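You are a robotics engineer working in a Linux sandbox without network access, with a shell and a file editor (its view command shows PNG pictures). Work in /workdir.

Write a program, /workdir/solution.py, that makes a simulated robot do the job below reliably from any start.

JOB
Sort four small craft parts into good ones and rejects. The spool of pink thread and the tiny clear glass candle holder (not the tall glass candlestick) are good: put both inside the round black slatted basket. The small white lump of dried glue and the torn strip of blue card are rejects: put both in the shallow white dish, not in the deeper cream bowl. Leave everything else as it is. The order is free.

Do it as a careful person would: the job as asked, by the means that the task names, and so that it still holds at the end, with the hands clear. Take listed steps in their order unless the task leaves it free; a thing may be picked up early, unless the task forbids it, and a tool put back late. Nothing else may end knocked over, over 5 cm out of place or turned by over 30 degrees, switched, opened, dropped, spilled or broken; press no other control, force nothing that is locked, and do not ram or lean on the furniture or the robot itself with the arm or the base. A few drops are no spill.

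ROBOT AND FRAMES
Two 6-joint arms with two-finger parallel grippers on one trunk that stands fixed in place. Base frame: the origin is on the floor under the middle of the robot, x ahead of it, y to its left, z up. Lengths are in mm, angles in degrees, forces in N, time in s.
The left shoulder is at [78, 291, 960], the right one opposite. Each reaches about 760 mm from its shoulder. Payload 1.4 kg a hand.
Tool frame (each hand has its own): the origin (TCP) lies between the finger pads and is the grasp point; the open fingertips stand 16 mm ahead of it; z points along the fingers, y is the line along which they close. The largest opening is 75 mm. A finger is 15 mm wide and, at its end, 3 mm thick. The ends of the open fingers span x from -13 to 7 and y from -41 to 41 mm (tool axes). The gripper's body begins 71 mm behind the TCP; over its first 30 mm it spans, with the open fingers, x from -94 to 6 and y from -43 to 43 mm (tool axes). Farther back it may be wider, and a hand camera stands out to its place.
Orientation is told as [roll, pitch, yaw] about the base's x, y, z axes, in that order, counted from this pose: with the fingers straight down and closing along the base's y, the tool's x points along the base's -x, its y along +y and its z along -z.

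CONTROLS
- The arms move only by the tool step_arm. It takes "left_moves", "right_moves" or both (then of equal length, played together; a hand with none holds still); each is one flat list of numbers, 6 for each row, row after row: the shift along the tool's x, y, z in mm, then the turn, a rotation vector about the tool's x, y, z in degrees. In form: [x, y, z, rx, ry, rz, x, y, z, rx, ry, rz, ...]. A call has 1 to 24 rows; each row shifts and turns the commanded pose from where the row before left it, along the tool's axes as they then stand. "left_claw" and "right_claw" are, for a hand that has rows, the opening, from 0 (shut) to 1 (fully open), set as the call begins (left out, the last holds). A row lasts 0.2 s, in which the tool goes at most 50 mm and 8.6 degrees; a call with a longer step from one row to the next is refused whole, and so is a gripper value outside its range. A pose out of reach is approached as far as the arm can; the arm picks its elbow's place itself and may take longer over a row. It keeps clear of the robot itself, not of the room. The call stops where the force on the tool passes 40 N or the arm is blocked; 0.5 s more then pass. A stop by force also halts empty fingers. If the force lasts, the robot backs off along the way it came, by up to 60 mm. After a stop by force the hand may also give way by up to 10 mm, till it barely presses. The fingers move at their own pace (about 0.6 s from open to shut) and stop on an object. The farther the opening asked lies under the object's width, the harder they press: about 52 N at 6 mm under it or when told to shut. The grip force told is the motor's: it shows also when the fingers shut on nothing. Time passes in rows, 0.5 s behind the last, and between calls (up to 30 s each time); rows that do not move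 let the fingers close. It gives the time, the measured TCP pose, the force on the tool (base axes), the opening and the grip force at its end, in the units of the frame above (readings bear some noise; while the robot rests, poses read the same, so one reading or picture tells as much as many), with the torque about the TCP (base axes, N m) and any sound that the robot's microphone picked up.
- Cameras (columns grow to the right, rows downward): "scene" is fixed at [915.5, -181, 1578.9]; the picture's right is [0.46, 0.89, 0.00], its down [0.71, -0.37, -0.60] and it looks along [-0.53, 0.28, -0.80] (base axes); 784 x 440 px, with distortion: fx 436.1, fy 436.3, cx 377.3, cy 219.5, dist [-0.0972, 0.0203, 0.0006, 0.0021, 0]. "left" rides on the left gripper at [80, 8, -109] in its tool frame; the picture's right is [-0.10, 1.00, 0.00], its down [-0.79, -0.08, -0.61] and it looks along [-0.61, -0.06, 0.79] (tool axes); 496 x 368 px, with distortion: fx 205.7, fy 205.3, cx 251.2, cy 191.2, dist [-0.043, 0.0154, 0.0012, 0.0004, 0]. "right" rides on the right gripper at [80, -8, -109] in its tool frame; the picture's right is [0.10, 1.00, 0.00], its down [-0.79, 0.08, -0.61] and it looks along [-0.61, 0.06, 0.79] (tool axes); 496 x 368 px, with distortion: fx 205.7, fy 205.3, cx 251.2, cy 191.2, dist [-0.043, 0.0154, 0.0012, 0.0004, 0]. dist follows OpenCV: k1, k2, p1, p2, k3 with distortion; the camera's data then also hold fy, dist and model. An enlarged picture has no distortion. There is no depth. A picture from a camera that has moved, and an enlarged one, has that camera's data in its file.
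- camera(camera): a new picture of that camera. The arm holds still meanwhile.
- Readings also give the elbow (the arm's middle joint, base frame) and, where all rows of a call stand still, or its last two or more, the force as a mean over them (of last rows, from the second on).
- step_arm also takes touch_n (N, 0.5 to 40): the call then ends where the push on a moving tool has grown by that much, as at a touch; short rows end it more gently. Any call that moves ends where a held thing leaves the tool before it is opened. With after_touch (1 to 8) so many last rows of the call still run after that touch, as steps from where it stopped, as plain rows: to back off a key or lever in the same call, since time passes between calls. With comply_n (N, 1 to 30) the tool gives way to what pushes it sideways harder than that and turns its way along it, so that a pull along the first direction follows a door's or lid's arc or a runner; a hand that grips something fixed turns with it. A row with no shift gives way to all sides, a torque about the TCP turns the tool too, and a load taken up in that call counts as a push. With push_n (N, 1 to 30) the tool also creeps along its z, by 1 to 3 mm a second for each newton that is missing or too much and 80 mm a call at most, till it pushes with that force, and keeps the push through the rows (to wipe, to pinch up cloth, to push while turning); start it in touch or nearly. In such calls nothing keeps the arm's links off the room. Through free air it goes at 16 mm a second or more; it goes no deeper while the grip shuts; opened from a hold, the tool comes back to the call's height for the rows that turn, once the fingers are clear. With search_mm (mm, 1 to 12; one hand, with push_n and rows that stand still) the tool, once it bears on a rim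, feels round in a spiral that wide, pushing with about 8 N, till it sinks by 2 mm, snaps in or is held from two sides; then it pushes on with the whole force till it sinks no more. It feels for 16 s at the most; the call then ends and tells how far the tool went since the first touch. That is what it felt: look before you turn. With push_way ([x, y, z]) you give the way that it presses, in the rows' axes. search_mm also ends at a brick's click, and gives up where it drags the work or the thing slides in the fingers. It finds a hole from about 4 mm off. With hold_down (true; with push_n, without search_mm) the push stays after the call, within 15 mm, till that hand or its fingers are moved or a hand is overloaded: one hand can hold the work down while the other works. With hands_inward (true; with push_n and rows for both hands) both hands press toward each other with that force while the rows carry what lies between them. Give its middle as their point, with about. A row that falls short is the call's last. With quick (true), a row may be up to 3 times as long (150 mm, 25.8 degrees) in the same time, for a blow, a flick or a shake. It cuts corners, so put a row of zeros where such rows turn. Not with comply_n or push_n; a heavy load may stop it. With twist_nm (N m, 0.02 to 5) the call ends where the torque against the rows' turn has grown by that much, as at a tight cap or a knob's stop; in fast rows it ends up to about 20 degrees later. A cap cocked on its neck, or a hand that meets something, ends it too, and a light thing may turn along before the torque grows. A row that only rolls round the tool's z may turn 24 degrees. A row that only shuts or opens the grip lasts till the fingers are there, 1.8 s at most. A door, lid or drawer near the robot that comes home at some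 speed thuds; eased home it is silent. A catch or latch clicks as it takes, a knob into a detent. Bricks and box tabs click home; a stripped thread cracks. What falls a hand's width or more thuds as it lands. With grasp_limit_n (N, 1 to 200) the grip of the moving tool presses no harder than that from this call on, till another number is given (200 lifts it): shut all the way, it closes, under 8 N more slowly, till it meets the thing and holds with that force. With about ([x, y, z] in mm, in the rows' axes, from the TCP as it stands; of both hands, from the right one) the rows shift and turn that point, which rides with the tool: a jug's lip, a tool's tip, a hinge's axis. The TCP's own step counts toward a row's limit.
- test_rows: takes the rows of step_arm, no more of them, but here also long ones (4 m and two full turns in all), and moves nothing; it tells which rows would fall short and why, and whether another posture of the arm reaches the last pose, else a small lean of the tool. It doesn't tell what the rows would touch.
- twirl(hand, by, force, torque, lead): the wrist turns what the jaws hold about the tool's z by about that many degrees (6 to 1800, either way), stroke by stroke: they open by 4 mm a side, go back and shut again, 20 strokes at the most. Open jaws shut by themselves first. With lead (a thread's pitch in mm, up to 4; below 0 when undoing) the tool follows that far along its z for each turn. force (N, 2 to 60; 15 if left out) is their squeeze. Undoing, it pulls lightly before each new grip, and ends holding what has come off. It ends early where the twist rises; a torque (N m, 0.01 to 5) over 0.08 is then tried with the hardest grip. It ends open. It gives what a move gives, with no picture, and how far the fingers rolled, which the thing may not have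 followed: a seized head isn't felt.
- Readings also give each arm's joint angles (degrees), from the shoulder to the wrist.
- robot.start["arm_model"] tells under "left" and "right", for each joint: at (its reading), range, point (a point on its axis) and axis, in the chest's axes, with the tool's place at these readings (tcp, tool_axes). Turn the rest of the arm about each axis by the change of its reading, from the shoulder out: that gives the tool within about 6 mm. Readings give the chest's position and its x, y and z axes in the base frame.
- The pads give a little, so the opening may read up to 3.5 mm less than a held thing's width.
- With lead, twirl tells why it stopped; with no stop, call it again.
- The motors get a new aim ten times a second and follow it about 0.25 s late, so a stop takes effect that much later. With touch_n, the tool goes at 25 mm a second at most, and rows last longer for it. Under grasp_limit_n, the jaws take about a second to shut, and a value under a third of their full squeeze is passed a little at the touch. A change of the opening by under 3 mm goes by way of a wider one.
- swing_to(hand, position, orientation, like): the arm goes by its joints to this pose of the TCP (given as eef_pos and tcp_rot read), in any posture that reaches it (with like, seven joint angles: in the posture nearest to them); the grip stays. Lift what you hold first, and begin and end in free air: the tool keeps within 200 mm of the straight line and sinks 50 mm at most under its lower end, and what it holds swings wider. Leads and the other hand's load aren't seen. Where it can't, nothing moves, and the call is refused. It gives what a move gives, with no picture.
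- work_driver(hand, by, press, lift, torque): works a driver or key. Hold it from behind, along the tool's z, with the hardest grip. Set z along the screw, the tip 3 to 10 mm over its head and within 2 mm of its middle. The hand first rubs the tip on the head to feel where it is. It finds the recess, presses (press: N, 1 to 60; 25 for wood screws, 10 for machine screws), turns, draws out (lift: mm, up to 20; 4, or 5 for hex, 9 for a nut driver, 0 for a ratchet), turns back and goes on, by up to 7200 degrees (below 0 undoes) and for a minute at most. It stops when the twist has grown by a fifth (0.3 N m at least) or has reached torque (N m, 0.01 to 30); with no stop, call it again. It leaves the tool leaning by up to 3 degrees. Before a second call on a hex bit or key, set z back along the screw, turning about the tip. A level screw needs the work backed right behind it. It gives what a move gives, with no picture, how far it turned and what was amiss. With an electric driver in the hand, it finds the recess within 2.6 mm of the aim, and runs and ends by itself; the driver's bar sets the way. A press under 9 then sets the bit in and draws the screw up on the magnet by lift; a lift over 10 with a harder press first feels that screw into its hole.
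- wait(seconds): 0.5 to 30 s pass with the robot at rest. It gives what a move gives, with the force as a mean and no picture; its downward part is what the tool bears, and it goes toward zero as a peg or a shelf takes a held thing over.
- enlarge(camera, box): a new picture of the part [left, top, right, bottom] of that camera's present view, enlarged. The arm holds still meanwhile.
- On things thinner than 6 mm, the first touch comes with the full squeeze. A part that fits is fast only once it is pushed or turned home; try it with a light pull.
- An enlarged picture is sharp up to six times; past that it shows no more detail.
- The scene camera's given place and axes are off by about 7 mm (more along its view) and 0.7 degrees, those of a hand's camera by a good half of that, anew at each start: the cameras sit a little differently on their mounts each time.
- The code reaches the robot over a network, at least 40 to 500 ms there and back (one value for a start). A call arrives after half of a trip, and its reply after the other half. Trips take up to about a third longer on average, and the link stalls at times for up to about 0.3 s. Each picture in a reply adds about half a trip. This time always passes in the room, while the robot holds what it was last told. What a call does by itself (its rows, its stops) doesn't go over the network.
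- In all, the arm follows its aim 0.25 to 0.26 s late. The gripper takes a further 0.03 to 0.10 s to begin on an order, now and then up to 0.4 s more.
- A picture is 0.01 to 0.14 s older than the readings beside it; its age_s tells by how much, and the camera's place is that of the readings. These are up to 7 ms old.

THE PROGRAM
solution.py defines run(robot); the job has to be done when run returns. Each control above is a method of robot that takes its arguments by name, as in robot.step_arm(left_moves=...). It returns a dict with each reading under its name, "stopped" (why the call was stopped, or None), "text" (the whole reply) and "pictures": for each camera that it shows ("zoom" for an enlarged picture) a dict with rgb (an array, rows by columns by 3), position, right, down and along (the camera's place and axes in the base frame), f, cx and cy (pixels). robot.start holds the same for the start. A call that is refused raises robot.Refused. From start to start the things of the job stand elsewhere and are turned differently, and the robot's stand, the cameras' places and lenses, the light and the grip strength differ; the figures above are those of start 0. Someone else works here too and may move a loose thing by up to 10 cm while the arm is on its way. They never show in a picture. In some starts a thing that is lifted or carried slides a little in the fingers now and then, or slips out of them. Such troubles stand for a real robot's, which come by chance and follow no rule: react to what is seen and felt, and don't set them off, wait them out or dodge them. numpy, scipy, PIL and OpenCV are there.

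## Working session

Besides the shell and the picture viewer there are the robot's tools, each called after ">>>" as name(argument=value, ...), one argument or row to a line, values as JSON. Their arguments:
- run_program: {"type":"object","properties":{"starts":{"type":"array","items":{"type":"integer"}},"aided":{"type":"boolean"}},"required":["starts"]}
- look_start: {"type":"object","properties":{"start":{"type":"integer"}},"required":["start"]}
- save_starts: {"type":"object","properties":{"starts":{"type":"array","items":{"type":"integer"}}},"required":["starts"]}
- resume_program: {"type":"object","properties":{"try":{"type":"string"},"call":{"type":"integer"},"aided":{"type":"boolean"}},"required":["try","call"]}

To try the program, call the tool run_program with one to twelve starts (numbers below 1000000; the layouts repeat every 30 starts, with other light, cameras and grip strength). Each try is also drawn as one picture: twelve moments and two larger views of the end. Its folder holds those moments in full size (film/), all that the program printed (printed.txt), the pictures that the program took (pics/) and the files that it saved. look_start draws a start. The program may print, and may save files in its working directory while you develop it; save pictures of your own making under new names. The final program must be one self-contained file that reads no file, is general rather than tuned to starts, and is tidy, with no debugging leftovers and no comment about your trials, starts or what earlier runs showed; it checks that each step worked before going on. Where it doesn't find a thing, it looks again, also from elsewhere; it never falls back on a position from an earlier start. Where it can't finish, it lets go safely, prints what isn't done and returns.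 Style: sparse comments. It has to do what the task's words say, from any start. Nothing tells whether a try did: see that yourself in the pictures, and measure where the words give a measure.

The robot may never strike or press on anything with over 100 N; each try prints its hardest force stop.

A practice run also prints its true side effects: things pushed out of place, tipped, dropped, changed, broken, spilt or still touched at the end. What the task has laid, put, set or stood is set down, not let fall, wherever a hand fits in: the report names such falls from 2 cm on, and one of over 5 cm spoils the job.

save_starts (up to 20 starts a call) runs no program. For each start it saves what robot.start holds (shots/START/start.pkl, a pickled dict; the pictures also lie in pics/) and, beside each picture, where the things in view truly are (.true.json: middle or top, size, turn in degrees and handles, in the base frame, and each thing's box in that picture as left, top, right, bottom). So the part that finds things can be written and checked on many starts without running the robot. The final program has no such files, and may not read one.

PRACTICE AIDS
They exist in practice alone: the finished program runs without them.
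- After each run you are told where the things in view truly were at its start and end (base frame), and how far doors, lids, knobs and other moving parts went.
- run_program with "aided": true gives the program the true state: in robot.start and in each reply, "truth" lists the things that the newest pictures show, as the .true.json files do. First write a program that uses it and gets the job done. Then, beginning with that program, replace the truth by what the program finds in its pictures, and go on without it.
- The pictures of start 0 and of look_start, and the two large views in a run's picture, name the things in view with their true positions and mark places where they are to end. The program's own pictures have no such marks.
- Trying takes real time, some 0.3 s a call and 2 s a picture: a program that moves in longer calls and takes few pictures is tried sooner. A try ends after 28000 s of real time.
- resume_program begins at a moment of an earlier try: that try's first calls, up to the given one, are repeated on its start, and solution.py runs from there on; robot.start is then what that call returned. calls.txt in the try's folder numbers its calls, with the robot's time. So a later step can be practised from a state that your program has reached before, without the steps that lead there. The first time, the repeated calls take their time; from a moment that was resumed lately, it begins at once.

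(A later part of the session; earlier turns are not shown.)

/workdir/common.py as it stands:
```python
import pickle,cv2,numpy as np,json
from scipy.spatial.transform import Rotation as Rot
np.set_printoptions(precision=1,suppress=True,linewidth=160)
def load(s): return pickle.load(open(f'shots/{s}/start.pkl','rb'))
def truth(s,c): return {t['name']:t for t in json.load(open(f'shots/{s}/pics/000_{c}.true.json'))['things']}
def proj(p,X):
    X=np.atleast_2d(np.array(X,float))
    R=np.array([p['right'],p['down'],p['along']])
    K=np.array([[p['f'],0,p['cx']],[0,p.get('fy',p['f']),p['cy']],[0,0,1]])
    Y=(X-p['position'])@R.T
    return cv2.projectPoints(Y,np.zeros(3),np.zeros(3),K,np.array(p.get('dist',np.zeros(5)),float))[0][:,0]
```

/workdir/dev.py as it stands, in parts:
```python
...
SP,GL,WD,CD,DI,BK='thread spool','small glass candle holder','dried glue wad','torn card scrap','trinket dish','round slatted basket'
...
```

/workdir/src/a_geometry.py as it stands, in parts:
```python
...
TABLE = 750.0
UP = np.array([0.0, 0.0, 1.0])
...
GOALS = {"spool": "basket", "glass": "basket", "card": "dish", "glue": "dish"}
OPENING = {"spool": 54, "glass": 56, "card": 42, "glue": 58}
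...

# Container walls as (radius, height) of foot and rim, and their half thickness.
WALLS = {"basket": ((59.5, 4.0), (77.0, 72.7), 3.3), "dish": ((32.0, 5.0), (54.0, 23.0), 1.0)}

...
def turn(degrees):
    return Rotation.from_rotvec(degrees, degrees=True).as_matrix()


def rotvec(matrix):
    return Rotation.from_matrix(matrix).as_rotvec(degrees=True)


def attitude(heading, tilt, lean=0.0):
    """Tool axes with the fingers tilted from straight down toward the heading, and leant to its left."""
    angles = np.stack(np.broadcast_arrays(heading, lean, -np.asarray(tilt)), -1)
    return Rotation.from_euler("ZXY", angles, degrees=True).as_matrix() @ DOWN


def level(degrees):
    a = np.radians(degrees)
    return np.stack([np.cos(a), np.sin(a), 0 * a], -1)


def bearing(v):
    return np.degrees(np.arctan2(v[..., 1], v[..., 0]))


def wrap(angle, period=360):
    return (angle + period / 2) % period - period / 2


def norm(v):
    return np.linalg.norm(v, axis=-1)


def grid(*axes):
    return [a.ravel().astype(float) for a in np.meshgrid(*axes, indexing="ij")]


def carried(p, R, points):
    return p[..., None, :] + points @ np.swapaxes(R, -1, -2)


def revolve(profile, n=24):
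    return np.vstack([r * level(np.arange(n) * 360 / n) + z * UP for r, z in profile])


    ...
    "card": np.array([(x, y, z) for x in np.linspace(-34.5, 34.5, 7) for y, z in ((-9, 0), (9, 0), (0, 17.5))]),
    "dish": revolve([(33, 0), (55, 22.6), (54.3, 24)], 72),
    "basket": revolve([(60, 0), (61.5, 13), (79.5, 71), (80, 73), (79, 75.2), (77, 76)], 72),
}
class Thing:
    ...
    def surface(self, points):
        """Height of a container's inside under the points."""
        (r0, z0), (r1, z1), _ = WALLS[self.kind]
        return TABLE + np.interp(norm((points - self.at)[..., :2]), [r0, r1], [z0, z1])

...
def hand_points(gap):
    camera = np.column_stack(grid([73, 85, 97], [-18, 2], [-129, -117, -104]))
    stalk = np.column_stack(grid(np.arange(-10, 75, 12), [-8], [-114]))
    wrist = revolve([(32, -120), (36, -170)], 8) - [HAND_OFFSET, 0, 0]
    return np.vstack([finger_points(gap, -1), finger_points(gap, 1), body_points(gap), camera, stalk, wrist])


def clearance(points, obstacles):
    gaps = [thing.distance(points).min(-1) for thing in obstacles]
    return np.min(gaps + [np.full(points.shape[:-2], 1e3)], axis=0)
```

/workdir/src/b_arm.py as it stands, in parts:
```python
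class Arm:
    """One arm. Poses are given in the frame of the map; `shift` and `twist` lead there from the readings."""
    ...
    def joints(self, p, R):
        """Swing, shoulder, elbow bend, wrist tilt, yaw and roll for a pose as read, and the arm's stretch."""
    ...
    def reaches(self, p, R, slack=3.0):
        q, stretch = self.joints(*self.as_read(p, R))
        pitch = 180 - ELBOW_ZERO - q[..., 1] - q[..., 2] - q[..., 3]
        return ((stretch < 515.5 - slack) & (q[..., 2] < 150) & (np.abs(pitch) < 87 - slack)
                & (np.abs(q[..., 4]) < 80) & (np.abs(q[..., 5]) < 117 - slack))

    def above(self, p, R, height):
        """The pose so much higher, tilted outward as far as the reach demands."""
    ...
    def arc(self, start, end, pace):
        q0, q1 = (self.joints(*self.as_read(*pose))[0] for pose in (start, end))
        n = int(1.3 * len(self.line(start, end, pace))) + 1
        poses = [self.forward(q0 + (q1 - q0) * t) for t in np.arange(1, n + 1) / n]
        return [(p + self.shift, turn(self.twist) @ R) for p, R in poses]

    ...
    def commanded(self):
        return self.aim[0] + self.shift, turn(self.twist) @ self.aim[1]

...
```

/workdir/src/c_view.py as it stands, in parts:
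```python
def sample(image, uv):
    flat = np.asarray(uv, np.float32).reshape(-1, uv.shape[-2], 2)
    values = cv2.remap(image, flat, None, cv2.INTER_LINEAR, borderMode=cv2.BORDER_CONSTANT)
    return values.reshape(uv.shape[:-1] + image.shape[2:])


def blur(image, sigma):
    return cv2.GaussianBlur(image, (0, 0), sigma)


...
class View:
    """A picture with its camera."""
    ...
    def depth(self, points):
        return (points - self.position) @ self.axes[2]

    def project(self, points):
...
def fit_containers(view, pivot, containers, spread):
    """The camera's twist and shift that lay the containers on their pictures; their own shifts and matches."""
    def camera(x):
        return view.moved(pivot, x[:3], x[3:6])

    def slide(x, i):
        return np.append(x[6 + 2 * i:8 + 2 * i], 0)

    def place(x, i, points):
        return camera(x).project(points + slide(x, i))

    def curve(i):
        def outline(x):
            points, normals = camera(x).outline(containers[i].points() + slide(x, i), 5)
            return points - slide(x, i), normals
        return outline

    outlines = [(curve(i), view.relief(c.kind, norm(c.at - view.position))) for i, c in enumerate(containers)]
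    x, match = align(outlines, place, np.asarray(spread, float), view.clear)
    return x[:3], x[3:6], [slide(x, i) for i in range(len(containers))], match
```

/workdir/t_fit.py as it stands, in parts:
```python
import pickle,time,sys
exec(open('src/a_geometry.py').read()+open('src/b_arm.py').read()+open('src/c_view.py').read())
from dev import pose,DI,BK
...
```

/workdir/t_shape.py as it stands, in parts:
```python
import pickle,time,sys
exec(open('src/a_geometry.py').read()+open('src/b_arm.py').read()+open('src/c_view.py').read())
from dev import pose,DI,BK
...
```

```bash
cd /workdir && cat > lay.py <<'EOF'
from common import *
from dev import SP,GL,WD,CD,DI,BK
for s in range(30):
    T={}
    for c in('scene','left','right'):
        T.update(truth(s,c))
    st=load(s);am=st['arm_model']
    R=np.array([60,-300]);L=np.array([60,300])
    f=lambda n:'%s (%3d,%4d) R%3d L%3d'%(n.split()[-1][:4],*T[n]['centre'][:2],np.linalg.norm(T[n]['centre'][:2]-R),np.linalg.norm(T[n]['centre'][:2]-L)) if n in T else '-'
    print('%2d'%s,f(BK),'|',f(SP),'|',f(GL),'| dish',T[DI]['centre'][:2],'ring',T['ring light']['centre'][:2] if 'ring light' in T else '',st['chest position'])
print(T.keys())
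EOF
python3 lay.py
```

```text
 0 bask (659,   2) R670 L669 | spoo (414,  54) R500 L431 | hold (361,  30) R446 L404 | dish [542.0, 111.0] ring [514.0, 321.0] [0.2, 0.0, 960.0]
 1 bask (695,-104) R664 L752 | spoo (526,-233) R470 L707 | hold (445, -55) R456 L523 | dish [567.0, 14.0] ring [549.0, 215.0] [0.0, -0.0, 959.9]
 2 bask (737,-133) R697 L803 | spoo (620,  25) R647 L623 | hold (562, -70) R552 L623 | dish [512.0, 52.0] ring [585.0, 251.0] [-0.1, 0.1, 960.0]
 3 bask (684,-102) R654 L742 | spoo (532,-126) R503 L635 | hold (558, -33) R565 L599 | dish [476.0, 131.0] ring [549.0, 286.0] [0.1, -0.1, 960.0]
 4 bask (624, -33) R624 L654 | spoo (371, -30) R411 L453 | hold (395, -80) R400 L506 | dish [475.0, 115.0] ring [479.0, 286.0] [-0.0, 0.1, 960.1]
 5 bask (653,-133) R616 L734 | spoo (400, -74) R408 L505 | hold (533,  24) R573 L547 | dish [395.0, 101.0] ring [514.0, 251.0] [0.1, 0.1, 960.1]
 6 bask (624, -33) R624 L654 | spoo (525,-106) R503 L617 | hold (446,-114) R428 L566 | dish [480.0, 66.0] ring [479.0, 286.0] [0.0, 0.3, 959.9]
 7 bask (624, -34) R623 L655 | spoo (414, -74) R419 L514 | hold (470, -45) R482 L535 | dish [491.0, 102.0] ring [479.0, 286.0] [-0.1, 0.1, 960.2]
 8 bask (762,-179) R712 L849 | spoo (583,-173) R538 L705 | hold (438, -46) R455 L512 | dish [593.0, 58.0] ring [585.0, 251.0] [-0.1, -0.0, 960.1]
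 9 bask (730, -69) R708 L764 | spoo (496, -24) R516 L543 | hold (442,  33) R506 L466 | dish [582.0, 80.0] ring [585.0, 251.0] [0.0, -0.1, 960.2]
10 bask (638, -22) R641 L661 | spoo (485,  19) R531 L509 | hold (447,  91) R550 L439 | dish [511.0, 150.0] ring [514.0, 321.0] [0.1, -0.1, 960.1]
11 bask (765, -34) R753 L780 | spoo (622,  39) R656 L619 | hold (624, -76) R606 L677 | dish [509.0, 113.0] ring [620.0, 286.0] [-0.0, -0.1, 960.0]
12 bask (708,-121) R672 L772 | spoo (453, -29) R477 L512 | hold (500,  26) R547 L518 | dish [579.0, 84.0] ring [549.0, 286.0] [0.0, 0.1, 959.9]
13 bask (624, -33) R624 L654 | spoo (449,-153) R415 L597 | hold (359,  17) R435 L411 | dish [489.0, 99.0] ring [479.0, 286.0] [0.0, 0.1, 960.0]
14 bask (675, -99) R647 L733 | spoo (571,  16) R600 L584 | hold (432,  70) R524 L437 | dish [546.0, 115.0] ring [549.0, 286.0] [0.2, -0.1, 960.0]
15 bask (700,-202) R647 L813 | spoo (570,-126) R538 L664 | hold (417,  13) R474 L458 | dish [564.0, 12.0] ring [549.0, 215.0] [0.1, -0.0, 960.0]
16 bask (747,-146) R704 L819 | spoo (576,-105) R551 L655 | hold (606,  12) R628 L617 | dish [430.0, 115.0] ring [549.0, 286.0] [0.0, 0.0, 960.0]
17 bask (727,-145) R684 L801 | spoo (493, -30) R510 L544 | hold (619, -28) R621 L648 | dish [462.0, 87.0] ring [549.0, 286.0] [0.1, -0.1, 960.0]
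18 bask (617,-130) R582 L703 | spoo (505,-212) R453 L678 | hold (497, -76) R491 L576 | dish [470.0, 47.0] ring [549.0, 215.0] [0.1, -0.2, 959.9]
19 bask (730,   2) R734 L733 | spoo (479,  33) R535 L496 | hold (540, -18) R556 L575 | dish [474.0, 185.0] ring [585.0, 321.0] [-0.1, -0.1, 959.8]
20 bask (693,-113) R660 L755 | spoo (590, -39) R590 L629 | hold (470,  45) R535 L482 | dish [546.0, 115.0] ring [549.0, 286.0] [0.0, -0.2, 960.1]
21 bask (744, -93) R714 L788 | spoo (661,  17) R679 L664 | hold (441, -10) R478 L491 | dish [464.0, 101.0] ring [549.0, 286.0] [0.0, 0.1, 960.0]
22 bask (765, -33) R753 L779 | spoo (641,  18) R662 L645 | hold (651,-109) R621 L718 | dish [545.0, 69.0] ring [620.0, 286.0] [-0.1, 0.1, 959.7]
23 bask (730, -69) R708 L764 | spoo (618,-113) R588 L694 | hold (601, -31) R604 L634 | dish [582.0, 80.0] ring [585.0, 251.0] [0.2, 0.1, 960.1]
24 bask (793,-120) R754 L844 | spoo (682,  11) R695 L685 | hold (453,  50) R526 L465 | dish [617.0, 115.0] ring [620.0, 286.0] [0.0, 0.0, 960.0]
25 bask (728,-111) R694 L784 | spoo (485,-151) R450 L619 | hold (630,  45) R666 L624 | dish [546.0, 115.0] ring [549.0, 286.0] [-0.0, -0.0, 960.0]
26 bask (730,-150) R686 L807 | spoo (529,-184) R483 L673 | hold (454,  20) R507 L483 | dish [595.0, 53.0] ring [585.0, 251.0] [0.1, 0.1, 960.0]
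27 bask (730, -69) R708 L764 | spoo (649,-148) R608 L740 | hold (440, -96) R431 L548 | dish [590.0, 60.0] ring [585.0, 251.0] [-0.1, 0.0, 960.0]
28 bask (765, -33) R753 L779 | spoo (574,-119) R544 L663 | hold (649,-120) R615 L723 | dish [632.0, 88.0] ring [620.0, 286.0] [-0.2, 0.2, 959.9]
29 bask (803,-115) R765 L851 | spoo (621, -82) R601 L678 | hold (485, 115) R594 L463 | dish [597.0, 35.0] ring [585.0, 321.0] [-0.0, 0.1, 959.9]
dict_keys(['thread spool', 'round slatted basket', 'small glass candle holder', 'dried glue wad', 'trinket dish', 'torn card scrap', 'ring light', 'ring light key', 'eraser'])
```

```bash
cd /workdir && python3 - <<'EOF'
import re
s=open('src/a_geometry.py').read()
s=s.replace('''    "dish": revolve([(33, 0), (55, 22.6), (54.3, 24)], 72),
    "basket": revolve([(60, 0), (61.5, 13), (79.5, 71), (80, 73), (79, 75.2), (77, 76)], 72),''','''    "dish": revolve([(32, 0), (54.8, 22.7), (54.1, 24)], 72),
    "basket": revolve([(59.2, 0), (60.4, 12.5), (76.8, 68.2), (77.3, 70.2), (76.3, 72.4), (74.3, 73.2)], 72),''')
open('src/a_geometry.py','w').write(s)
EOF
python3 t_fit.py | awk 'NR%4==0' | cut -c1-150
cat > lay2.py <<'EOF'
from common import *
from dev import SP,GL,WD,CD,DI,BK
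for s in range(30):
    T={}
    for c in('scene','left','right'): T.update(truth(s,c))
    R=np.array([60,-300])
    c=np.array(T[CD]['centre'][:2])-R;az=np.degrees(np.arctan2(c[1],c[0]))
    def seg(n,L,p):
        a=np.radians(T[n]['yaw']);u=np.array([np.cos(a),np.sin(a)]);d=np.array(p[:2])-T[n]['centre'][:2];t=np.clip(d@u,-L,L);return np.linalg.norm(d-t*u)
    print(s,'card r%d rel %d'%(np.linalg.norm(c),(T[CD]['yaw']-az+90)%180-90),'eraser',[int(seg('eraser',25,T[n]['centre'])) for n in(SP,GL,WD,CD) if n in T],'brush',[int(seg('wide glue brush',100,T[n]['centre'])) for n in(SP,GL,WD,CD) if n in T] if 'wide glue brush' in T else '', 'wad',T[WD]['yaw'],T[WD]['tilt'],T[WD]['size'],T[WD]['centre'][2])
EOF
python3 lay2.py
```

```text
mount [ 0.8 -1.8 -2.6] 1.00 twist(tool) [-3.2  1.1  3.4] shift [-4.4 -6.6 -0. ] slide [0.3 0.1] [0.  0.3] [100.  94.] 0.2s
mount [-0.1 -2.5 -2. ] 0.73 twist(tool) [-1.   3.6  1.6] shift [-2.9 -5.7 -6.5] slide [-0.4  0.6] [ 0.6 -0.2] [100. 100.] 0.2s
mount [ 0.1 -2.5 -3.2] 0.88 twist(tool) [-3.4  2.6  2. ] shift [-4.  -5.4 -3.4] slide [-0.3  0.5] [ 0.5 -0.2] [ 96. 100.] 0.2s
mount [-0.1 -2.4 -3.1] 0.95 twist(tool) [-2.7  3.1  1.3] shift [-1.1 -7.2 -9.3] slide [ 0. -0.] [0.1 0.4] [ 0. 93.] 0.2s
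mount [-3.5 -0.3  5. ] 0.98 twist(tool) [0.7 2.1 0.3] shift [-2.1 -2.8 -3.9] slide [-0.2 -0. ] [0.3 0.2] [100.  88.] 0.1s
mount [-3.4  0.   3.3] 0.44 twist(tool) [1.9 1.6 0.2] shift [-0.7 -1.8  0.3] slide [-0.3 -0.3] [0.4 0.4] [100.  98.] 0.1s
mount [-4.  -0.1  4.8] 1.00 twist(tool) [ 2.6  0.7 -0.7] shift [ 0.5 -5.8 -5.1] slide [-0.4  0.3] [0.4 0. ] [100. 100.] 0.1s
mount [-3.5 -0.4  3.7] 0.98 twist(tool) [2.  1.5 1.6] shift [-3.7 -1.5  0.3] slide [-0.3 -0.2] [0.5 0.3] [100.  94.] 0.1s
mount [-2.6  1.5  6.9] 0.95 twist(tool) [1.6 4.5 2.2] shift [-0.9 -4.7 -9. ] slide [-0.3 -0.1] [0.4 0.4] [100. 100.] 0.1s
mount [ 10.8  -7.  -16.1] 0.51 twist(tool) [1.9 5.3 2.3] shift [ 17.5   4.5 -17.8] slide [-0.5 -1. ] [-0.5  0.7] [100.  84.] 0.1s
mount [-2.8  2.   6. ] 0.76 twist(tool) [2.7 2.9 1.8] shift [-1.9 -0.8 -1.6] slide [-0.4 -0.5] [0.5 0.6] [100.  96.] 0.1s
mount [-2.2  1.5  5.4] 0.93 twist(tool) [1.5 4.1 2.7] shift [-0.6 -3.9 -3.2] slide [-0.1 -0.7] [0.2 0.9] [100.  98.] 0.1s
0 card r468 rel 19 eraser [231, 245, 366, 129] brush [229, 281, 278, 278] wad -29.0 19 [34.0, 40.0, 20.0] 756.0Traceback (most recent call last):
  File "/workdir/lay2.py", line 10, in <module>
    print(s,'card r%d rel %d'%(np.linalg.norm(c),(T[CD]['yaw']-az+90)%180-90),'eraser',[int(seg('eraser',25,T[n]['centre'])) for n in(SP,GL,WD,CD) if n in T],'brush',[int(seg('wide glue brush',100,T[n]['centre'])) for n in(SP,GL,WD,CD) if n in T] if 'wide glue brush' in T else '', 'wad',T[WD]['yaw'],T[WD]['tilt'],T[WD]['size'],T[WD]['centre'][2])
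                                                                                            ~~~^^^^^^^^^^^^^^^^^^^^^^^^^^^^
  File "/workdir/lay2.py", line 9, in seg
    a=np.radians(T[n]['yaw']);u=np.array([np.cos(a),np.sin(a)]);d=np.array(p[:2])-T[n]['centre'][:2];t=np.clip(d@u,-L,L);return np.linalg.norm(d-t*u)
                 ~^^^
KeyError: 'eraser'
```

```bash
cd /workdir && sed -i 's/    def seg(n,L,p):/    def seg(n,L,p):\n        if n not in T: return -1/' lay2.py && python3 lay2.py
```

```text
0 card r468 rel 19 eraser [231, 245, 366, 129] brush [229, 281, 278, 278] wad -29.0 19 [34.0, 40.0, 20.0] 756.0
1 card r439 rel -25 eraser [-1, -1, -1, -1] brush  wad -54.0 19 [34.0, 40.0, 20.0] 756.0
2 card r430 rel -50 eraser [-1, -1, -1, -1] brush  wad 69.0 19 [34.0, 40.0, 20.0] 756.0
3 card r501 rel -65 eraser [65, 145, 239, 160] brush  wad -145.0 19 [34.0, 40.0, 20.0] 756.0
4 card r481 rel 19 eraser [196, 144, 258, 66] brush [270, 292, 201, 245] wad -34.0 19 [34.0, 40.0, 20.0] 756.0
5 card r432 rel -10 eraser [194, 237, 321, 91] brush  wad -125.0 19 [34.0, 40.0, 20.0] 756.0
6 card r412 rel -64 eraser [76, 84, 328, 178] brush [227, 284, 272, 273] wad -47.0 19 [34.0, 40.0, 20.0] 756.0
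7 card r457 rel -17 eraser [135, 136, 348, 250] brush [275, 216, 212, 221] wad 76.0 19 [34.0, 40.0, 20.0] 756.0
8 card r526 rel 20 eraser [46, 237, 408, 127] brush  wad -89.0 19 [34.0, 40.0, 20.0] 756.0
9 card r464 rel 32 eraser [219, 296, 269, 148] brush  wad 81.0 19 [34.0, 40.0, 20.0] 756.0
10 card r495 rel -51 eraser [169, 250, 284, 77] brush [208, 179, 295, 268] wad 144.0 19 [34.0, 40.0, 20.0] 756.0
11 card r537 rel 6 eraser [218, 103, 281, 76] brush  wad 150.0 19 [34.0, 40.0, 20.0] 756.0
12 card r449 rel -3 eraser [190, 216, 303, 138] brush  wad 178.0 19 [34.0, 40.0, 20.0] 756.0
13 card r410 rel 22 eraser [-1, -1, -1, -1] brush [312, 242, 212, 283] wad -42.0 19 [34.0, 40.0, 20.0] 756.0
14 card r497 rel -48 eraser [194, 284, 415, 137] brush  wad -83.0 19 [34.0, 40.0, 20.0] 756.0
15 card r355 rel -74 eraser [123, 304, 369, 274] brush  wad 161.0 19 [34.0, 40.0, 20.0] 756.0
16 card r432 rel -63 eraser [73, 193, 317, 124] brush  wad -152.0 19 [34.0, 40.0, 20.0] 756.0
17 card r535 rel 47 eraser [167, 157, 239, 101] brush  wad -92.0 19 [34.0, 40.0, 20.0] 756.0
18 card r379 rel 74 eraser [-1, -1, -1, -1] brush  wad 131.0 19 [34.0, 40.0, 20.0] 756.0
19 card r489 rel -26 eraser [-1, -1, -1, -1] brush  wad -23.0 19 [34.0, 40.0, 20.0] 756.0
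20 card r473 rel 40 eraser [140, 245, 396, 142] brush  wad -86.0 19 [34.0, 40.0, 20.0] 756.0
21 card r484 rel 51 eraser [214, 212, 412, 77] brush  wad 169.0 19 [34.0, 40.0, 20.0] 756.0
22 card r526 rel -84 eraser [196, 69, 344, 193] brush  wad -11.0 19 [34.0, 40.0, 20.0] 756.0
23 card r475 rel 78 eraser [100, 182, 354, 169] brush  wad 104.0 19 [34.0, 40.0, 20.0] 756.0
24 card r584 rel -8 eraser [-1, -1, -1, -1] brush  wad -149.0 19 [34.0, 40.0, 20.0] 756.0
25 card r596 rel 13 eraser [-1, -1, -1, -1] brush  wad -41.0 19 [34.0, 40.0, 20.0] 756.0
26 card r451 rel -87 eraser [-1, -1, -1, -1] brush  wad -140.0 19 [34.0, 40.0, 20.0] 756.0
27 card r479 rel -63 eraser [78, 203, 294, 134] brush  wad -69.0 19 [34.0, 40.0, 20.0] 756.0
28 card r570 rel 6 eraser [-1, -1, -1, -1] brush  wad -38.0 19 [34.0, 40.0, 20.0] 756.0
29 card r532 rel -58 eraser [63, 285, 383, 112] brush  wad 24.0 19 [34.0, 40.0, 20.0] 756.0
```

```bash
cd /workdir && cat > src/e_plan.py <<'EOF'


def cheapest(cost, penalty):
    """The candidate with the least sum of both; the dear penalty is worked out only as far as needed."""
    best, least = None, np.inf
    order = np.argsort(cost)
    for start in range(0, len(order), 200):
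        batch = order[start:start + 200]
        if cost[batch[0]] >= least:
            break
        total = cost[batch] + penalty(batch)
        if total.min() < least:
            best, least = batch[total.argmin()], total.min()
    return best, least


def crowding(p, R, gap, obstacles, wanted):
    """Penalty for a hand that comes down to these poses with less room than wanted."""
    points = carried(p, R, hand_points(gap))
    room = np.min([clearance(points + lift * UP, obstacles) for lift in (0, 25)], axis=0)
    room = np.minimum(room, points[:, hand_points(gap)[:, 2] < -50, 2].min(1) - TABLE - 16)
    return np.where(room < 0.3 * wanted, np.inf, 25 * np.maximum(1 - room / wanted, 0) ** 2)


def plan_grasp(arm, part, obstacles, goal):
    """Pose and opening with which to take the part, leaning as far as the reach to its goal calls for."""
    outward = bearing(part.at - arm.base)
    far = np.clip((norm((goal.at - arm.base)[:2]) - 590) / 90, 0, 1)
    narrow = OPENING[part.kind] - np.array([0, 10])
    if part.kind == "card" or part.lying:
        skew, flip, tilt, lean, gap = grid(np.arange(-30, 31, 10), [0, 180], np.arange(0, 46, 5), np.arange(-30, 31, 5), narrow)
        heading = part.yaw + flip + skew
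        cost = 0.5 * np.abs(skew) + 0.6 * np.abs(lean) + 0.15 * np.abs(tilt - 15)
    else:
        swing, tilt, lean, gap = grid(np.arange(-100, 101, 10), np.arange(0, 51, 5), np.arange(-20, 21, 10), narrow)
        heading = outward + swing
        cost = 0.6 * np.abs(lean) + 0.25 * np.abs(tilt - 22 - (23 if goal.kind == "basket" else 8) * far)
    cost += 0.04 * np.abs(wrap(heading - outward)) + 0.4 * (narrow[0] - gap)
    R = attitude(heading, tilt, lean)
    height, ahead, tips = GRIP_AT["glue" if part.lying else part.kind]
    p = part.at + np.interp(far, [0, 1], height) * UP - ahead * R[..., 2]
    lowest = p[:, 2] + 16 * R[:, 2, 2] + np.minimum(7 * R[:, 2, 0], -5 * R[:, 2, 0]) - (gap / 2 + 3) * np.abs(R[:, 2, 1])
    p[:, 2] += np.maximum(part.at[2] + tips - lowest, 0)
    cost[~arm.reaches(p, R, slack=5)] = np.inf

    def penalty(i):
        wide, slim = (crowding(p[i], R[i], g, obstacles, 11) for g in narrow)
        return np.where(gap[i] == narrow[0], wide, slim)

    best, _ = cheapest(cost, penalty)
    return None if best is None else (p[best], R[best], gap[best])


def plan_release(arm, held, upright, gap, goal, obstacles, aside):
    """The pose that sets the held points down in the container as low and as upright as the reach allows."""
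    outward = bearing(goal.at - arm.base)
    facing = bearing(upright[:, 1]) - 90
    rng = np.random.default_rng(0)
    middle, spread = np.array([-10, 0, 0, 5, 10.0]), np.array([22, 22, 45, 14, 16.0])
    plan = None
    for scale in (1.0, 0.4, 0.15):
        x = middle + scale * spread * rng.normal(size=(6000, 5))
        x[0], x[:, 4] = middle, np.maximum(x[:, 4], 0)
        out, left, swing, tilt, lift = x.T
        R = turn(tilt[:, None] * level(outward - 90)) @ turn((outward + swing - facing)[:, None] * UP) @ upright
        spot = goal.at + out[:, None] * level(outward) + left[:, None] * level(outward + 90)
        p = spot - (R @ held.mean(0))
        points = carried(p, R, held)
        rise = (goal.surface(points) - points[..., 2]).max(1) + lift
        p, points = p + rise[:, None] * UP, points + rise[:, None, None] * UP
        fall = points[..., 2].min(1) - goal.surface(goal.at)
        off = norm((spot - goal.at - aside * R[..., 1])[:, :2])
        cost = fall + 2 * np.maximum(fall - 38, 0) + 0.25 * np.abs(tilt) + 0.02 * np.abs(swing) + 0.12 * off
        rim = WALLS[goal.kind][1][0] - norm((points - goal.at)[..., :2]).max(1)
        cost += 0.15 * np.maximum(18 - rim, 0) ** 2
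        cost[~arm.reaches(p, R, slack=2) | (rim < 7)] = np.inf
        others = [thing for thing in obstacles if thing is not goal]

        def penalty(i):
            beside = np.clip(7 - clearance(points[i], others), 0, 12)
            return crowding(p[i], R[i], gap, obstacles, 9) + 0.3 * beside ** 2

        best, least = cheapest(cost, penalty)
        if best is not None:
            middle, plan = x[best], (p[best], R[best], fall[best], least)
    return plan


def route(arm, goal, body, obstacles, pace):
    """A path to the pose that keeps the given points of the hand over everything on the way."""
    path = [arm.commanded()] + arm.arc(arm.commanded(), goal, pace)
    points = carried(np.array([p for p, _ in path]), np.array([R for _, R in path]), body)
    lifts = np.maximum(TABLE + 55 - points[..., 2].min(1), 0)
    for _ in range(15):
        lifts += 8 * (clearance(points + lifts[:, None, None] * UP, obstacles) < 20)
    steps = np.arange(len(path))
    lifts = (lifts - 0.5 * pace * np.maximum(np.abs(steps[:, None] - steps) - 1, 0)).max(1)
    return [arm.above(p, R, lift) for (p, R), lift in zip(path, lifts)] + [goal]
EOF
python3 - <<'EOF'
s=open('/workdir/src/a_geometry.py').read()
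s=s.replace('''
# Container walls''','''
# Grip height on the part (for a near and a far goal), its place ahead of the TCP, least height of the fingertips.
GRIP_AT = {"spool": ((32, 39), 2, 4), "glass": ((23, 27), 2, 4), "card": ((6, 6), 11, 1), "glue": ((6, 6), 10, 1.5)}

# Container walls''')
open('/workdir/src/a_geometry.py','w').write(s)
EOF
cat > t_plan.py <<'EOF'
import time,sys,glob
exec(''.join(open(f).read() for f in ['src/a_geometry.py','src/b_arm.py','src/e_plan.py']))
from common import load,truth
from dev import SP,GL,WD,CD,DI,BK
class Rb: pass
for s in range(30):
    T={}
    for c in('scene','left','right'): T.update(truth(s,c))
    rb=Rb();rb.start=load(s);arm=Arm(rb,'right')
    th={k:Thing(k,T[n]['centre'],T[n]['yaw'] if k=='card' else 0) for k,n in dict(spool=SP,glass=GL,glue=WD,card=CD,dish=DI,basket=BK).items()}
    out='%2d d%d '%(s,norm((th['basket'].at-arm.base)[:2]));t=time.time()
    for k,aside in (('card',10),('glue',0),('spool',22),('glass',0)):
        part=th.pop(k);goal=th[GOALS[k]]
        g=plan_grasp(arm,part,list(th.values()),goal)
        if g is None: out+=k+' NOGRASP | ';continue
        p,R,gap=g;held=(part.points()-p)@R
        r=plan_release(arm,held,R,{'spool':36,'glass':40,'card':26,'glue':34}[k],goal,list(th.values()),aside)
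        if r is None: out+=k+' NOPLACE | ';continue
        q=arm.joints(p,R)[0];q2=arm.joints(r[0],r[1])[0]
        c=carried(r[0],r[1],held).mean(0)
        th[k]=Thing(k,c,part.yaw+rotvec(r[1]@R.T)[2],floor=4)
        out+='%s g(%2.0f,%3.0f,%4.0f) p(%2.0f,%3.0f,%4.0f) fall %2.0f c%2.0f| '%(k[:3],*q[3:],*q2[3:],r[2],r[3])
    print(out,'%.1f'%(time.time()-t))
EOF
python3 t_plan.py
```

```text
 0 d670 car g(14,  5,  19) p(34, -3, -10) fall  0 c 6| glu g(25,  0,   0) p(35,  0,   1) fall 22 c25| spo g(45,  0,   0) p(45,  0,   0) fall  0 c 2| gla g(45,  0,   0) p(55, -4,  -4) fall 13 c22|  1.5
 1 d664 car g(14, -7, -25) p(25, -5, -18) fall  0 c 5| glu g(25,  0,   0) p(26, -1,  -3) fall 22 c23| spo g(40, -0,  -0) p(43, -1,  -1) fall  0 c 3| gla g(40,  0,   0) p(51,-21, -26) fall  9 c20|  1.5
 2 d697 car g(10,-12, -50) p(22, -4, -13) fall  1 c 4| glu g(20,  0,   0) p(20,  0,   1) fall 22 c23| spo g(45, -0,  -0) p(54, -4,  -4) fall  0 c 6| gla g(45,  0,   0) p(46,  2,   2) fall 25 c31|  1.6
 3 d654 car g( 6,-14, -65) p(26, -2,  -6) fall  0 c 5| glu g(25,  0,   0) p(26, -0,  -0) fall 22 c23| spo g(40,  0,   0) p(40, -1,  -1) fall  0 c 2| gla g(40,  0,   0) p(45,-30, -41) fall  7 c17|  1.4
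 4 d623 car g(19,  7,  19) p(23,  1,   3) fall  2 c 4| glu g(20,  0,  -0) p(24,  1,   3) fall 22 c24| spo g(28, 11,  20) p(32, -0,  -0) fall  0 c 2| gla g(30, -0,   0) p(35,-23, -45) fall  0 c 8|  1.4
 5 d615 car g(15, -3, -11) p(12, -1,  -3) fall  1 c 4| glu g(20,  0,  -0) p( 2, 20,  82) fall 11 c20| spo g(30, -0,   0) p(30,  2,   3) fall  0 c 1| gla g(30, -0,   0) p(35,-20, -39) fall  0 c 7|  1.4
 6 d623 car g( 7,-14, -64) p(18, -0,  -0) fall  1 c 4| glu g(20, -0,  -0) p(20, -1,  -3) fall 22 c23| spo g(30,  0,   0) p(32, -0,  -0) fall  0 c 2| gla g(30, -0,  -0) p(35,-23, -45) fall  0 c 8|  1.5
 7 d623 car g(14, -4, -17) p(24, -5, -17) fall  0 c 5| glu g(20,  0,   0) p(24, -1,  -1) fall 22 c24| spo g(30, -0,  -0) p(33, -1,  -1) fall  0 c 1| gla g(30, -0,  -0) p(34,-26, -54) fall  0 c 9|  1.4
 8 d712 car g(14,  5,  20) p(35,  1,   5) fall  0 c 6| glu g(25, -0,  -0) p(36,  0,   0) fall 22 c26| spo g(45,  0,   0) p(57, -2,  -2) fall  3 c12| gla g(45, -0,  -0) p(49, -0,  -0) fall 31 c37|  1.6
 9 d708 car g(13,  8,  32) p(37, -1,  -3) fall  0 c 6| glu g(25,  0,  -0) p(37,  0,   0) fall 22 c26| spo g(45, -0,   0) p(57, -0,  -0) fall  4 c11| gla g(45, -0,   0) p(48,  1,   1) fall 29 c35|  1.5
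10 d641 car g(15,-20, -52) p(35, -7, -15) fall  0 c 5| glu g(25, -0,   0) p(35, -0,  -0) fall 22 c25| spo g(35, -0,   0) p(37,  1,   1) fall  0 c 2| gla g(35,  0,   0) p(42,-25, -40) fall  0 c11|  1.3
11 d753 car g(15,  2,   7) p(29, -3, -11) fall  0 c 5| glu g(25,  0,   0) p(29,  2,   3) fall 22 c24| spo g(45, -0,   0) p(63, -3,  -3) fall 29 c36| gla g(45,  0,   0) p(68,  4,   3) fall 39 c52|  1.4
12 d672 car g(15, -1,  -3) p(37, -1,  -3) fall  0 c 6| glu g(25,  0,   0) p(37,  0,   0) fall 22 c26| spo g(45,  0,   0) p(45,  0,   0) fall  0 c 2| gla g(45, -0,   0) p(56,  5,   4) fall 15 c24|  1.3
13 d623 car g(14,  6,  22) p(22, -5, -20) fall  0 c 5| glu g(20,  0,   0) p(23, -0,  -1) fall 22 c24| spo g(30, -0,   0) p(32, -0,  -0) fall  0 c 2| gla g(30,  0,  -0) p(35,-23, -45) fall  0 c 8|  1.3
14 d646 car g(10,-11, -48) p(35, -1,  -5) fall  0 c 6| glu g(25,  0,  -0) p(35, -1,  -3) fall 22 c25| spo g(35,  0,  -0) p(38,  0,   1) fall  0 c 2| gla g(35,  0,   0) p(45,-20, -30) fall  3 c12|  1.2
15 d647 car g( 4,-14, -74) p(24, -3, -12) fall  0 c 5| glu g(20, -0,   0) p(25,  0,   0) fall 22 c24| spo g(35,  0,   0) p(38, -0,   0) fall  0 c 2| gla g(35,  0,   0) p(44,-24, -37) fall  3 c13|  1.4
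16 d704 car g( 7,-13, -63) p(18, -0,  -0) fall  1 c 4| glu g(20,  0,   0) p(20, -1,  -3) fall 22 c23| spo g(45,  0,   0) p(55,  6,   5) fall  3 c10| gla g(45,  0,  -0) p(47, -4,  -4) fall 29 c35|  1.8
17 d684 car g(10, 11,  47) p(18, -0,  -0) fall  1 c 4| glu g(20,  0,   0) p(20, -1,  -3) fall 22 c23| spo g(45, -0,   0) p(49, -1,  -1) fall  0 c 3| gla g(45, -0,   0) p(41, -1,  -1) fall 26 c31|  1.7
18 d582 car g( 4, 15,  75) p(18, -0,  -0) fall  1 c 4| glu g(20, -0,  -0) p(20, -1,  -3) fall 22 c23| spo g(25, -0,  -0) p(25, -1,  -3) fall  0 c 0| gla g(19,-17, -40) p(23,-20, -52) fall  0 c 6|  1.4
19 d735 car g(13, -7, -26) p(35,  0,   2) fall  0 c 6| glu g(25, -0,  -0) p(35, -1,  -3) fall 22 c25| spo g(45,  0,   0) p(61, -3,  -3) fall 19 c26| gla g(45,  0,   0) p(52, -5,  -5) fall 38 c52|  1.9
20 d660 car g(11, 10,  40) p(35, -1,  -5) fall  0 c 6| glu g(25,  0,   0) p(35, -1,  -3) fall 22 c25| spo g(35,-21, -27) p(42,  1,   1) fall  0 c 2| gla g(40,  0,  -0) p(46,-28, -39) fall  8 c19|  1.6
21 d714 car g( 9, 12,  50) p(19, -1,  -2) fall  1 c 4| glu g(20, -0,   0) p(20, -2,  -4) fall 22 c23| spo g(50, -0,  -0) p(59,  3,   2) fall  7 c13| gla g(45, -0,  -0) p(49, -4,  -4) fall 31 c38|  1.6
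22 d753 car g( 1,-15, -85) p(28, -5, -18) fall  0 c 5| glu g(25, -0,   0) p(22, 24,  65) fall 11 c20| spo g(45, -0,  -0) p(63, -2,  -1) fall 26 c35| gla g(45,  0,  -0) p(60, -5,  -4) fall 41 c63|  1.6
23 d708 car g( 3, 15,  78) p(36,  1,   4) fall  0 c 6| glu g(25, -0,   0) p(36, -1,  -3) fall 22 c26| spo g(45,  0,   0) p(57, -1,  -1) fall  2 c11| gla g(45,  0,  -0) p(48,  1,   1) fall 31 c36|  1.6
24 d754 car g(25, -4,  -9) p(49,  0,   0) fall  0 c 7| glu g(30,  0,   0) p(48,-18, -34) fall 16 c26| spo g(53,  7, -20) p(66, 17, -13) fall 36 c43| gla g(45,  0,   0) p(65, -2,  -2) fall 37 c45|  1.4
25 d694 car g(29,  7,  13) p(35,  5,   8) fall  0 c 4| glu g(25,  0,  -0) p(35, -1,  -3) fall 22 c25| spo g(45,  0,  -0) p(52, -0,  -0) fall  0 c 4| gla g(45,  0,   0) p(44,  4,   4) fall 26 c32|  1.4
26 d686 car g( 1,-15, -88) p(35, -0,  -1) fall  0 c 6| glu g(25,  0,  -0) p(36,  0,   1) fall 21 c25| spo g(45, -0,  -0) p(50,  0,   0) fall  0 c 4| gla g(45, -0,   0) p(42,  3,   3) fall 24 c31|  1.4
27 d708 car g( 7,-13, -63) p(35, -0,  -1) fall  0 c 6| glu g(25, -0,  -0) p(36,  0,   1) fall 21 c25| spo g(44,  8,   8) p(57,  1,   1) fall  4 c11| gla g(45, -0,   0) p(48,  1,   1) fall 29 c35|  1.4
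28 d753 car g(20,  2,   7) p(48, -3,  -6) fall  0 c 8| glu g(30,  0,  -0) p(45,-20, -37) fall 15 c25| spo g(45, -0,  -0) p(63, -2,  -1) fall 26 c35| gla g(45,  0,   0) p(60, -5,  -4) fall 41 c62|  1.4
29 d765 car g( 8,-13, -58) p(34, -3, -10) fall  0 c 6| glu g(25, -0,  -0) p(33,  1,   2) fall 22 c25| spo g(45,  0,  -0) p(66, -2,  -2) fall 29 c39| gla g(45,  0,   0) p(62, -2,  -1) fall 42 c65|  1.6
```

```bash
cd /workdir && python3 - <<'EOF'
s=open('src/a_geometry.py').read()
i=s.index('# Grip height');j=s.index('# Container walls')
s=s[:i]+'''# Grip height on the part and its place ahead of the TCP, each for a near and a far goal.
GRIP_AT = {"spool": ((32, 40), (2, 4)), "glass": ((23, 28), (2, 7)), "card": ((5, 5), (11, 11)), "glue": ((5, 5), (10, 10))}

'''+s[j:]
open('src/a_geometry.py','w').write(s)
s=open('src/e_plan.py').read()
s=s.replace('''    height, ahead, tips = GRIP_AT["glue" if part.lying else part.kind]
    p = part.at + np.interp(far, [0, 1], height) * UP - ahead * R[..., 2]
''','''    height, ahead = (np.interp(far, [0, 1], v) for v in GRIP_AT["glue" if part.lying else part.kind])
    p = part.at + height * UP - ahead * R[..., 2]
''').replace("part.at[2] + tips - lowest","part.at[2] + 1 - lowest")
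open('src/e_plan.py','w').write(s)
EOF
cat > src/d_find.py <<'EOF'


def peaks(spots, score, count, apart):
    """The best spots that lie at least so far apart."""
    chosen = []
    score = score.copy()
    while len(chosen) < count and len(score) and score.max() > 0:
        chosen.append(score.argmax())
        score[norm(spots - spots[chosen[-1]]) < apart] = 0
    return chosen


def find_container(view, kind, spots):
    """The container among these spots of the table whose outline and colour fit best, or None."""
    radius, height = WALLS[kind][1]
    ring = level(np.arange(0, 360, 7.5))
    spots = spots[view.depth(spots) > 40]
    if not len(spots):
        return None
    relief = blur(view.relief(kind, np.median(norm(spots - view.position))), 1.0)
    inner, outer = (view.project(spots[:, None] + r * ring + height * UP) for r in (radius - 5, radius + 6))
    fall = np.clip(sample(relief, inner) - sample(relief, outer), -0.2, 0.3)
    score = (fall * (sample(view.clear, inner) * sample(view.clear, outer) > 0.99)).mean(1)
    found = []
    for i in peaks(spots, score - 0.07, 4, 40):
        thing = Thing(kind, spots[i])
        _, _, slides, match = fit_containers(view, thing.at, [thing], [0.01] * 6 + [5, 5])
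        thing.at += slides[0]
        inside = view.project(thing.at + revolve([(0.8 * radius, 0.8 * height), (0.5 * radius, 5)]))
        red, _, blue = np.median(sample(view.rgb, inside)[sample(view.clear, inside) > 0], axis=0) + 10.0
        thing.score = match[0] + np.clip(np.log(blue / red), -1, 0.1)
        if match[0] > 0.5:
            found.append(thing)
    return max(found, key=lambda thing: thing.score, default=None)
EOF
cat > t_cont.py <<'EOF'
import time,sys,glob
exec(''.join(open(f).read() for f in ['src/a_geometry.py','src/b_arm.py','src/c_view.py','src/d_find.py']).replace("        if match[0] > 0.5:","        DBG.append((thing.at[:2].round(),round(score[i],2),round(match[0],2),round(thing.score,2)))\n        if match[0] > 0.5:"))
from common import load,truth
from dev import SP,GL,WD,CD,DI,BK
np.set_printoptions(precision=1,suppress=True,linewidth=200,legacy='1.25')
x,y=grid(np.arange(200,950,4),np.arange(-450,400,4));spots=np.c_[x,y,x*0+TABLE]
r=norm(spots[:,:2]-[60,-300]);spots=spots[(r>330)&(r<880)]
for s in range(40):
    T=truth(s,'scene');v=View(load(s)['pictures']['scene']);t=time.time();out=''
    for k,n in(('dish',DI),('basket',BK)):
        DBG=[];c=find_container(v,k,spots)
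        out+=f"{k} {(c.at-T[n]['centre'])[:2] if c else None} {[d[1:] for d in DBG[:3]]} | "
    print(s,out,'%.1f'%(time.time()-t))
EOF
python3 t_cont.py
```

```text
0 dish [ 8.6 -4.1] [(0.3, 1.0, 0.74), (0.3, 0.64, 0.28), (0.19, 0.4, -0.26)] | basket [ 8.  -4.1] [(0.3, 0.98, 1.08), (0.15, 0.49, 0.59), (0.13, 0.32, -0.1)] |  1.2
1 dish [ -0.  -16.3] [(0.3, 1.0, 0.81), (0.3, 0.67, 0.38), (0.16, 0.34, 0.23)] | basket [ -0.1 -17.4] [(0.27, 0.99, 1.09), (0.16, 0.28, 0.37), (0.15, 0.2, -0.15)] |  1.1
2 dish [-3.9 -9.7] [(0.3, 1.0, 0.83), (0.28, 0.59, 0.3), (0.14, 0.36, 0.26)] | basket [-2.7 -4.4] [(0.27, 0.92, 1.03), (0.2, 0.14, 0.02), (0.14, 0.12, -0.16)] |  0.9
3 dish [8.  2.7] [(0.3, 1.0, 0.79), (0.29, 0.49, 0.17), (0.17, 0.46, -0.19)] | basket [8.  1.7] [(0.3, 0.98, 1.02), (0.16, 0.38, 0.38), (0.14, 0.34, -0.07)] |  1.1
4 dish [7.3 3.1] [(0.3, 1.0, 0.79), (0.3, 0.66, 0.33), (0.16, 0.43, 0.07)] | basket [2.6 4.5] [(0.3, 0.93, 1.03), (0.16, 0.23, 0.02), (0.16, 0.28, -0.1)] |  1.1
5 dish [ 3.9 -5.1] [(0.3, 1.0, 0.77), (0.3, 0.78, 0.45), (0.14, 0.27, 0.13)] | basket [ 0.7 -3. ] [(0.25, 0.98, 1.08), (0.21, 0.18, -0.08), (0.15, 0.14, -0.22)] |  1.0
6 dish [9.9 5.6] [(0.3, 1.0, 0.78), (0.28, 0.51, 0.16), (0.14, 0.33, 0.18)] | basket [9.1 6.6] [(0.24, 0.88, 0.98), (0.17, 0.2, 0.26), (0.16, 0.19, 0.15)] |  1.1
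7 dish [-4.8 28.2] [(0.3, 1.0, 0.76), (0.29, 0.5, 0.16), (0.15, 0.34, 0.18)] | basket [-4.2 23. ] [(0.28, 0.99, 1.09), (0.17, 0.28, 0.34), (0.15, 0.31, -0.1)] |  1.0
8 dish [10.2  3.3] [(0.3, 1.0, 0.79), (0.3, 0.51, 0.2), (0.18, 0.44, -0.16)] | basket [12.3  4.1] [(0.3, 1.0, 1.04), (0.15, 0.35, 0.37), (0.14, 0.39, 0.04)] |  1.1
9 dish [ 136.7 -148.7] [(0.3, 1.0, 0.7), (0.22, 0.62, 0.19), (0.2, 0.86, 0.74)] | basket [-15.8  -3.6] [(0.25, 0.93, 0.67), (0.17, 0.43, 0.16), (0.16, 0.5, 0.33)] |  1.1
10 dish [-17.2  10.2] [(0.3, 1.0, 0.71), (0.26, 0.46, 0.05), (0.14, 0.33, 0.13)] | basket [-10.3   6.8] [(0.3, 0.99, 1.02), (0.15, 0.37, 0.38), (0.15, 0.46, 0.01)] |  1.1
11 dish [-10.1 -17.2] [(0.3, 1.0, 0.74), (0.18, 0.53, 0.17), (0.14, 0.31, 0.15)] | basket [ -8.3 -13.5] [(0.3, 1.0, 1.1), (0.14, 0.4, 0.5), (0.14, 0.29, 0.09)] |  0.9
12 dish [-4.   0.5] [(0.3, 1.0, 0.9), (0.3, 0.72, 0.53), (0.19, 0.47, 0.47)] | basket [-4.6  0.9] [(0.25, 0.96, 1.06), (0.17, 0.27, -0.02), (0.16, 0.23, 0.23)] |  1.1
13 dish [7.5 4.9] [(0.3, 1.0, 0.81), (0.3, 0.86, 0.56), (0.14, 0.31, 0.2)] | basket [4.9 4.9] [(0.29, 0.98, 1.08), (0.15, 0.26, 0.36), (0.14, 0.18, -0.13)] |  1.0
14 dish [3.4 0.3] [(0.3, 1.0, 0.79), (0.29, 0.49, 0.16), (0.17, 0.51, 0.42)] | basket [ 3.6 -1.3] [(0.3, 0.99, 1.09), (0.15, 0.33, -0.06), (0.14, 0.28, 0.38)] |  1.1
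15 dish [-11.2  -1.2] [(0.29, 1.0, 0.73), (0.28, 0.5, 0.12), (0.15, 0.4, 0.23)] | basket [-6.9  0.6] [(0.26, 0.91, 0.94), (0.19, 0.33, 0.16), (0.15, 0.19, -0.14)] |  1.0
16 dish [-15.8 -18.6] [(0.3, 1.0, 0.79), (0.3, 0.63, 0.32), (0.15, 0.36, 0.29)] | basket [-11.5 -16.9] [(0.3, 0.96, 1.06), (0.16, 0.18, 0.18), (0.15, 0.34, 0.18)] |  1.0
17 dish [ 264.6 -227.3] [(0.3, 1.0, 0.76), (0.29, 0.47, 0.11), (0.16, 0.87, 0.91)] | basket [-8.8  0.9] [(0.21, 0.95, 0.94), (0.17, 0.42, 0.29), (0.16, 0.96, 0.92)] |  1.1
18 dish [ 3.  -6.6] [(0.3, 1.0, 0.76), (0.16, 0.16, -0.26), (0.14, 0.3, 0.15)] | basket [ 1.8 -2.3] [(0.27, 0.94, 0.91), (0.17, 0.32, -0.01), (0.17, 0.26, -0.02)] |  0.9
19 dish [ 246.3 -179.2] [(0.22, 0.9, 0.7), (0.15, 0.3, -0.35), (0.15, 0.62, 0.29)] | basket [-4.7 -6.1] [(0.26, 0.99, 0.79), (0.16, 0.38, 0.07), (0.16, 0.52, 0.09)] |  1.1
20 dish [ 151.3 -234.3] [(0.28, 1.0, 0.78), (0.27, 0.47, 0.13), (0.17, 0.89, 0.97)] | basket [ -5.1 -12.1] [(0.24, 0.89, 0.93), (0.16, 0.34, -0.16), (0.16, 0.28, 0.19)] |  1.0
21 dish [ 6.5 -1.7] [(0.3, 1.0, 0.74), (0.28, 0.49, 0.12), (0.18, 0.53, -0.12)] | basket [11.8 -0.7] [(0.3, 0.96, 1.06), (0.14, 0.24, 0.18), (0.13, 0.16, -0.31)] |  1.0
22 dish [10.  -6.2] [(0.28, 1.0, 0.75), (0.17, 0.47, -0.23), (0.16, 0.47, 0.18)] | basket [ 7.3 -5.7] [(0.3, 0.98, 0.98), (0.16, 0.3, 0.25), (0.14, 0.19, -0.21)] |  0.9
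23 dish [-12.2  -5.2] [(0.28, 0.44, 0.1), (0.27, 0.94, 0.71), (0.16, 0.4, 0.26)] | basket [-8.3 -2.7] [(0.26, 0.95, 0.99), (0.16, 0.35, -0.12), (0.15, 0.34, 0.4)] |  1.0
24 dish [10.4 -7.7] [(0.3, 1.0, 0.78), (0.16, 0.37, -0.27), (0.14, 0.33, -0.32)] | basket [ 7.3 -5.6] [(0.3, 0.97, 1.07), (0.17, 0.35, 0.37), (0.16, 0.39, -0.02)] |  1.0
25 dish [ 14.4 -33.4] [(0.3, 1.0, 0.77), (0.3, 1.0, 0.67), (0.14, 0.33, 0.18)] | basket [  9.9 -26.2] [(0.25, 0.98, 1.08), (0.22, 0.23, -0.14), (0.16, 0.25, -0.17)] |  1.0
26 dish [-4.6  2.9] [(0.3, 1.0, 0.82), (0.29, 0.63, 0.34), (0.14, 0.34, 0.2)] | basket [-4.2  1.3] [(0.25, 0.92, 1.02), (0.21, 0.13, -0.1), (0.15, 0.22, -0.09)] |  1.0
27 dish [-0.3 16.6] [(0.3, 1.0, 0.8), (0.26, 0.47, 0.16), (0.15, 0.56, 0.23)] | basket [ 0.7 16.1] [(0.27, 0.89, 0.92), (0.16, 0.29, 0.01), (0.14, 0.19, 0.14)] |  1.0
28 dish [-2.4  2.1] [(0.3, 1.0, 0.74), (0.17, 0.49, 0.15), (0.16, 0.36, -0.37)] | basket [-2.8  4.5] [(0.27, 0.98, 0.92), (0.16, 0.33, 0.08), (0.15, 0.28, -0.18)] |  1.0
29 dish [-0.8 -2.2] [(0.3, 1.0, 0.73), (0.2, 0.48, 0.13), (0.19, 0.41, 0.12)] | basket [-2.6  0.3] [(0.26, 0.99, 0.93), (0.18, 0.45, 0.2), (0.16, 0.35, 0.01)] |  1.1
30 dish [  3.6 -16.6] [(0.3, 1.0, 0.81), (0.3, 0.87, 0.58), (0.18, 0.44, -0.14)] | basket [  2.7 -15.8] [(0.25, 0.97, 1.07), (0.15, 0.39, 0.47), (0.14, 0.21, -0.26)] |  1.0
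31 dish [ 133.9 -116. ] [(0.3, 1.0, 0.79), (0.23, 0.43, 0.1), (0.15, 0.83, 0.89)] | basket [-7.3  2.7] [(0.23, 0.82, 0.82), (0.16, 0.14, -0.23), (0.14, 0.17, -0.05)] |  0.9
32 dish [-17.2   9.4] [(0.3, 1.0, 0.83), (0.27, 0.67, 0.35), (0.17, 0.41, 0.28)] | basket [-11.    2.2] [(0.25, 0.96, 1.05), (0.2, 0.17, 0.17), (0.14, 0.22, 0.02)] |  1.0
33 dish [-9.3 -3.5] [(0.3, 1.0, 0.79), (0.3, 0.57, 0.25), (0.14, 0.34, 0.22)] | basket [-7.6 -4.2] [(0.3, 0.98, 1.08), (0.14, 0.32, -0.08), (0.13, 0.18, 0.26)] |  1.0
34 dish [ -9.4 -11.6] [(0.3, 1.0, 0.81), (0.3, 0.72, 0.42), (0.16, 0.38, -0.01)] | basket [-10.5 -13.6] [(0.23, 0.99, 1.04), (0.18, 0.99, 1.04), (0.14, 0.13, -0.27)] |  1.0
35 dish [ 0.4 14.8] [(0.3, 1.0, 0.74), (0.27, 0.49, 0.12), (0.16, 0.34, 0.17)] | basket [4.  9.8] [(0.3, 1.0, 1.04), (0.14, 0.29, 0.32), (0.13, 0.18, -0.08)] |  1.0
36 dish [147.5 -90.2] [(0.3, 1.0, 0.75), (0.26, 0.5, 0.14), (0.14, 0.81, 0.81)] | basket [-10.6  10.4] [(0.23, 0.85, 0.84), (0.17, 0.13, -0.15), (0.14, 0.15, -0.08)] |  0.9
37 dish [-11.    7.7] [(0.3, 1.0, 0.78), (0.3, 0.72, 0.39), (0.17, 0.43, 0.28)] | basket [-8.2  4.9] [(0.24, 0.92, 0.93), (0.19, 0.22, 0.19), (0.14, 0.17, -0.21)] |  0.9
38 dish [-13.6   4. ] [(0.3, 1.0, 0.76), (0.3, 0.74, 0.42), (0.18, 0.38, 0.24)] | basket [-9.1  5.4] [(0.27, 1.0, 1.08), (0.21, 0.29, 0.09), (0.17, 0.38, 0.02)] |  1.0
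39 dish [ 8.2 14.9] [(0.3, 1.0, 0.78), (0.29, 0.5, 0.17), (0.19, 0.45, -0.19)] | basket [ 7. 15.] [(0.28, 0.94, 1.04), (0.16, 0.28, 0.36), (0.15, 0.32, -0.07)] |  1.1
```

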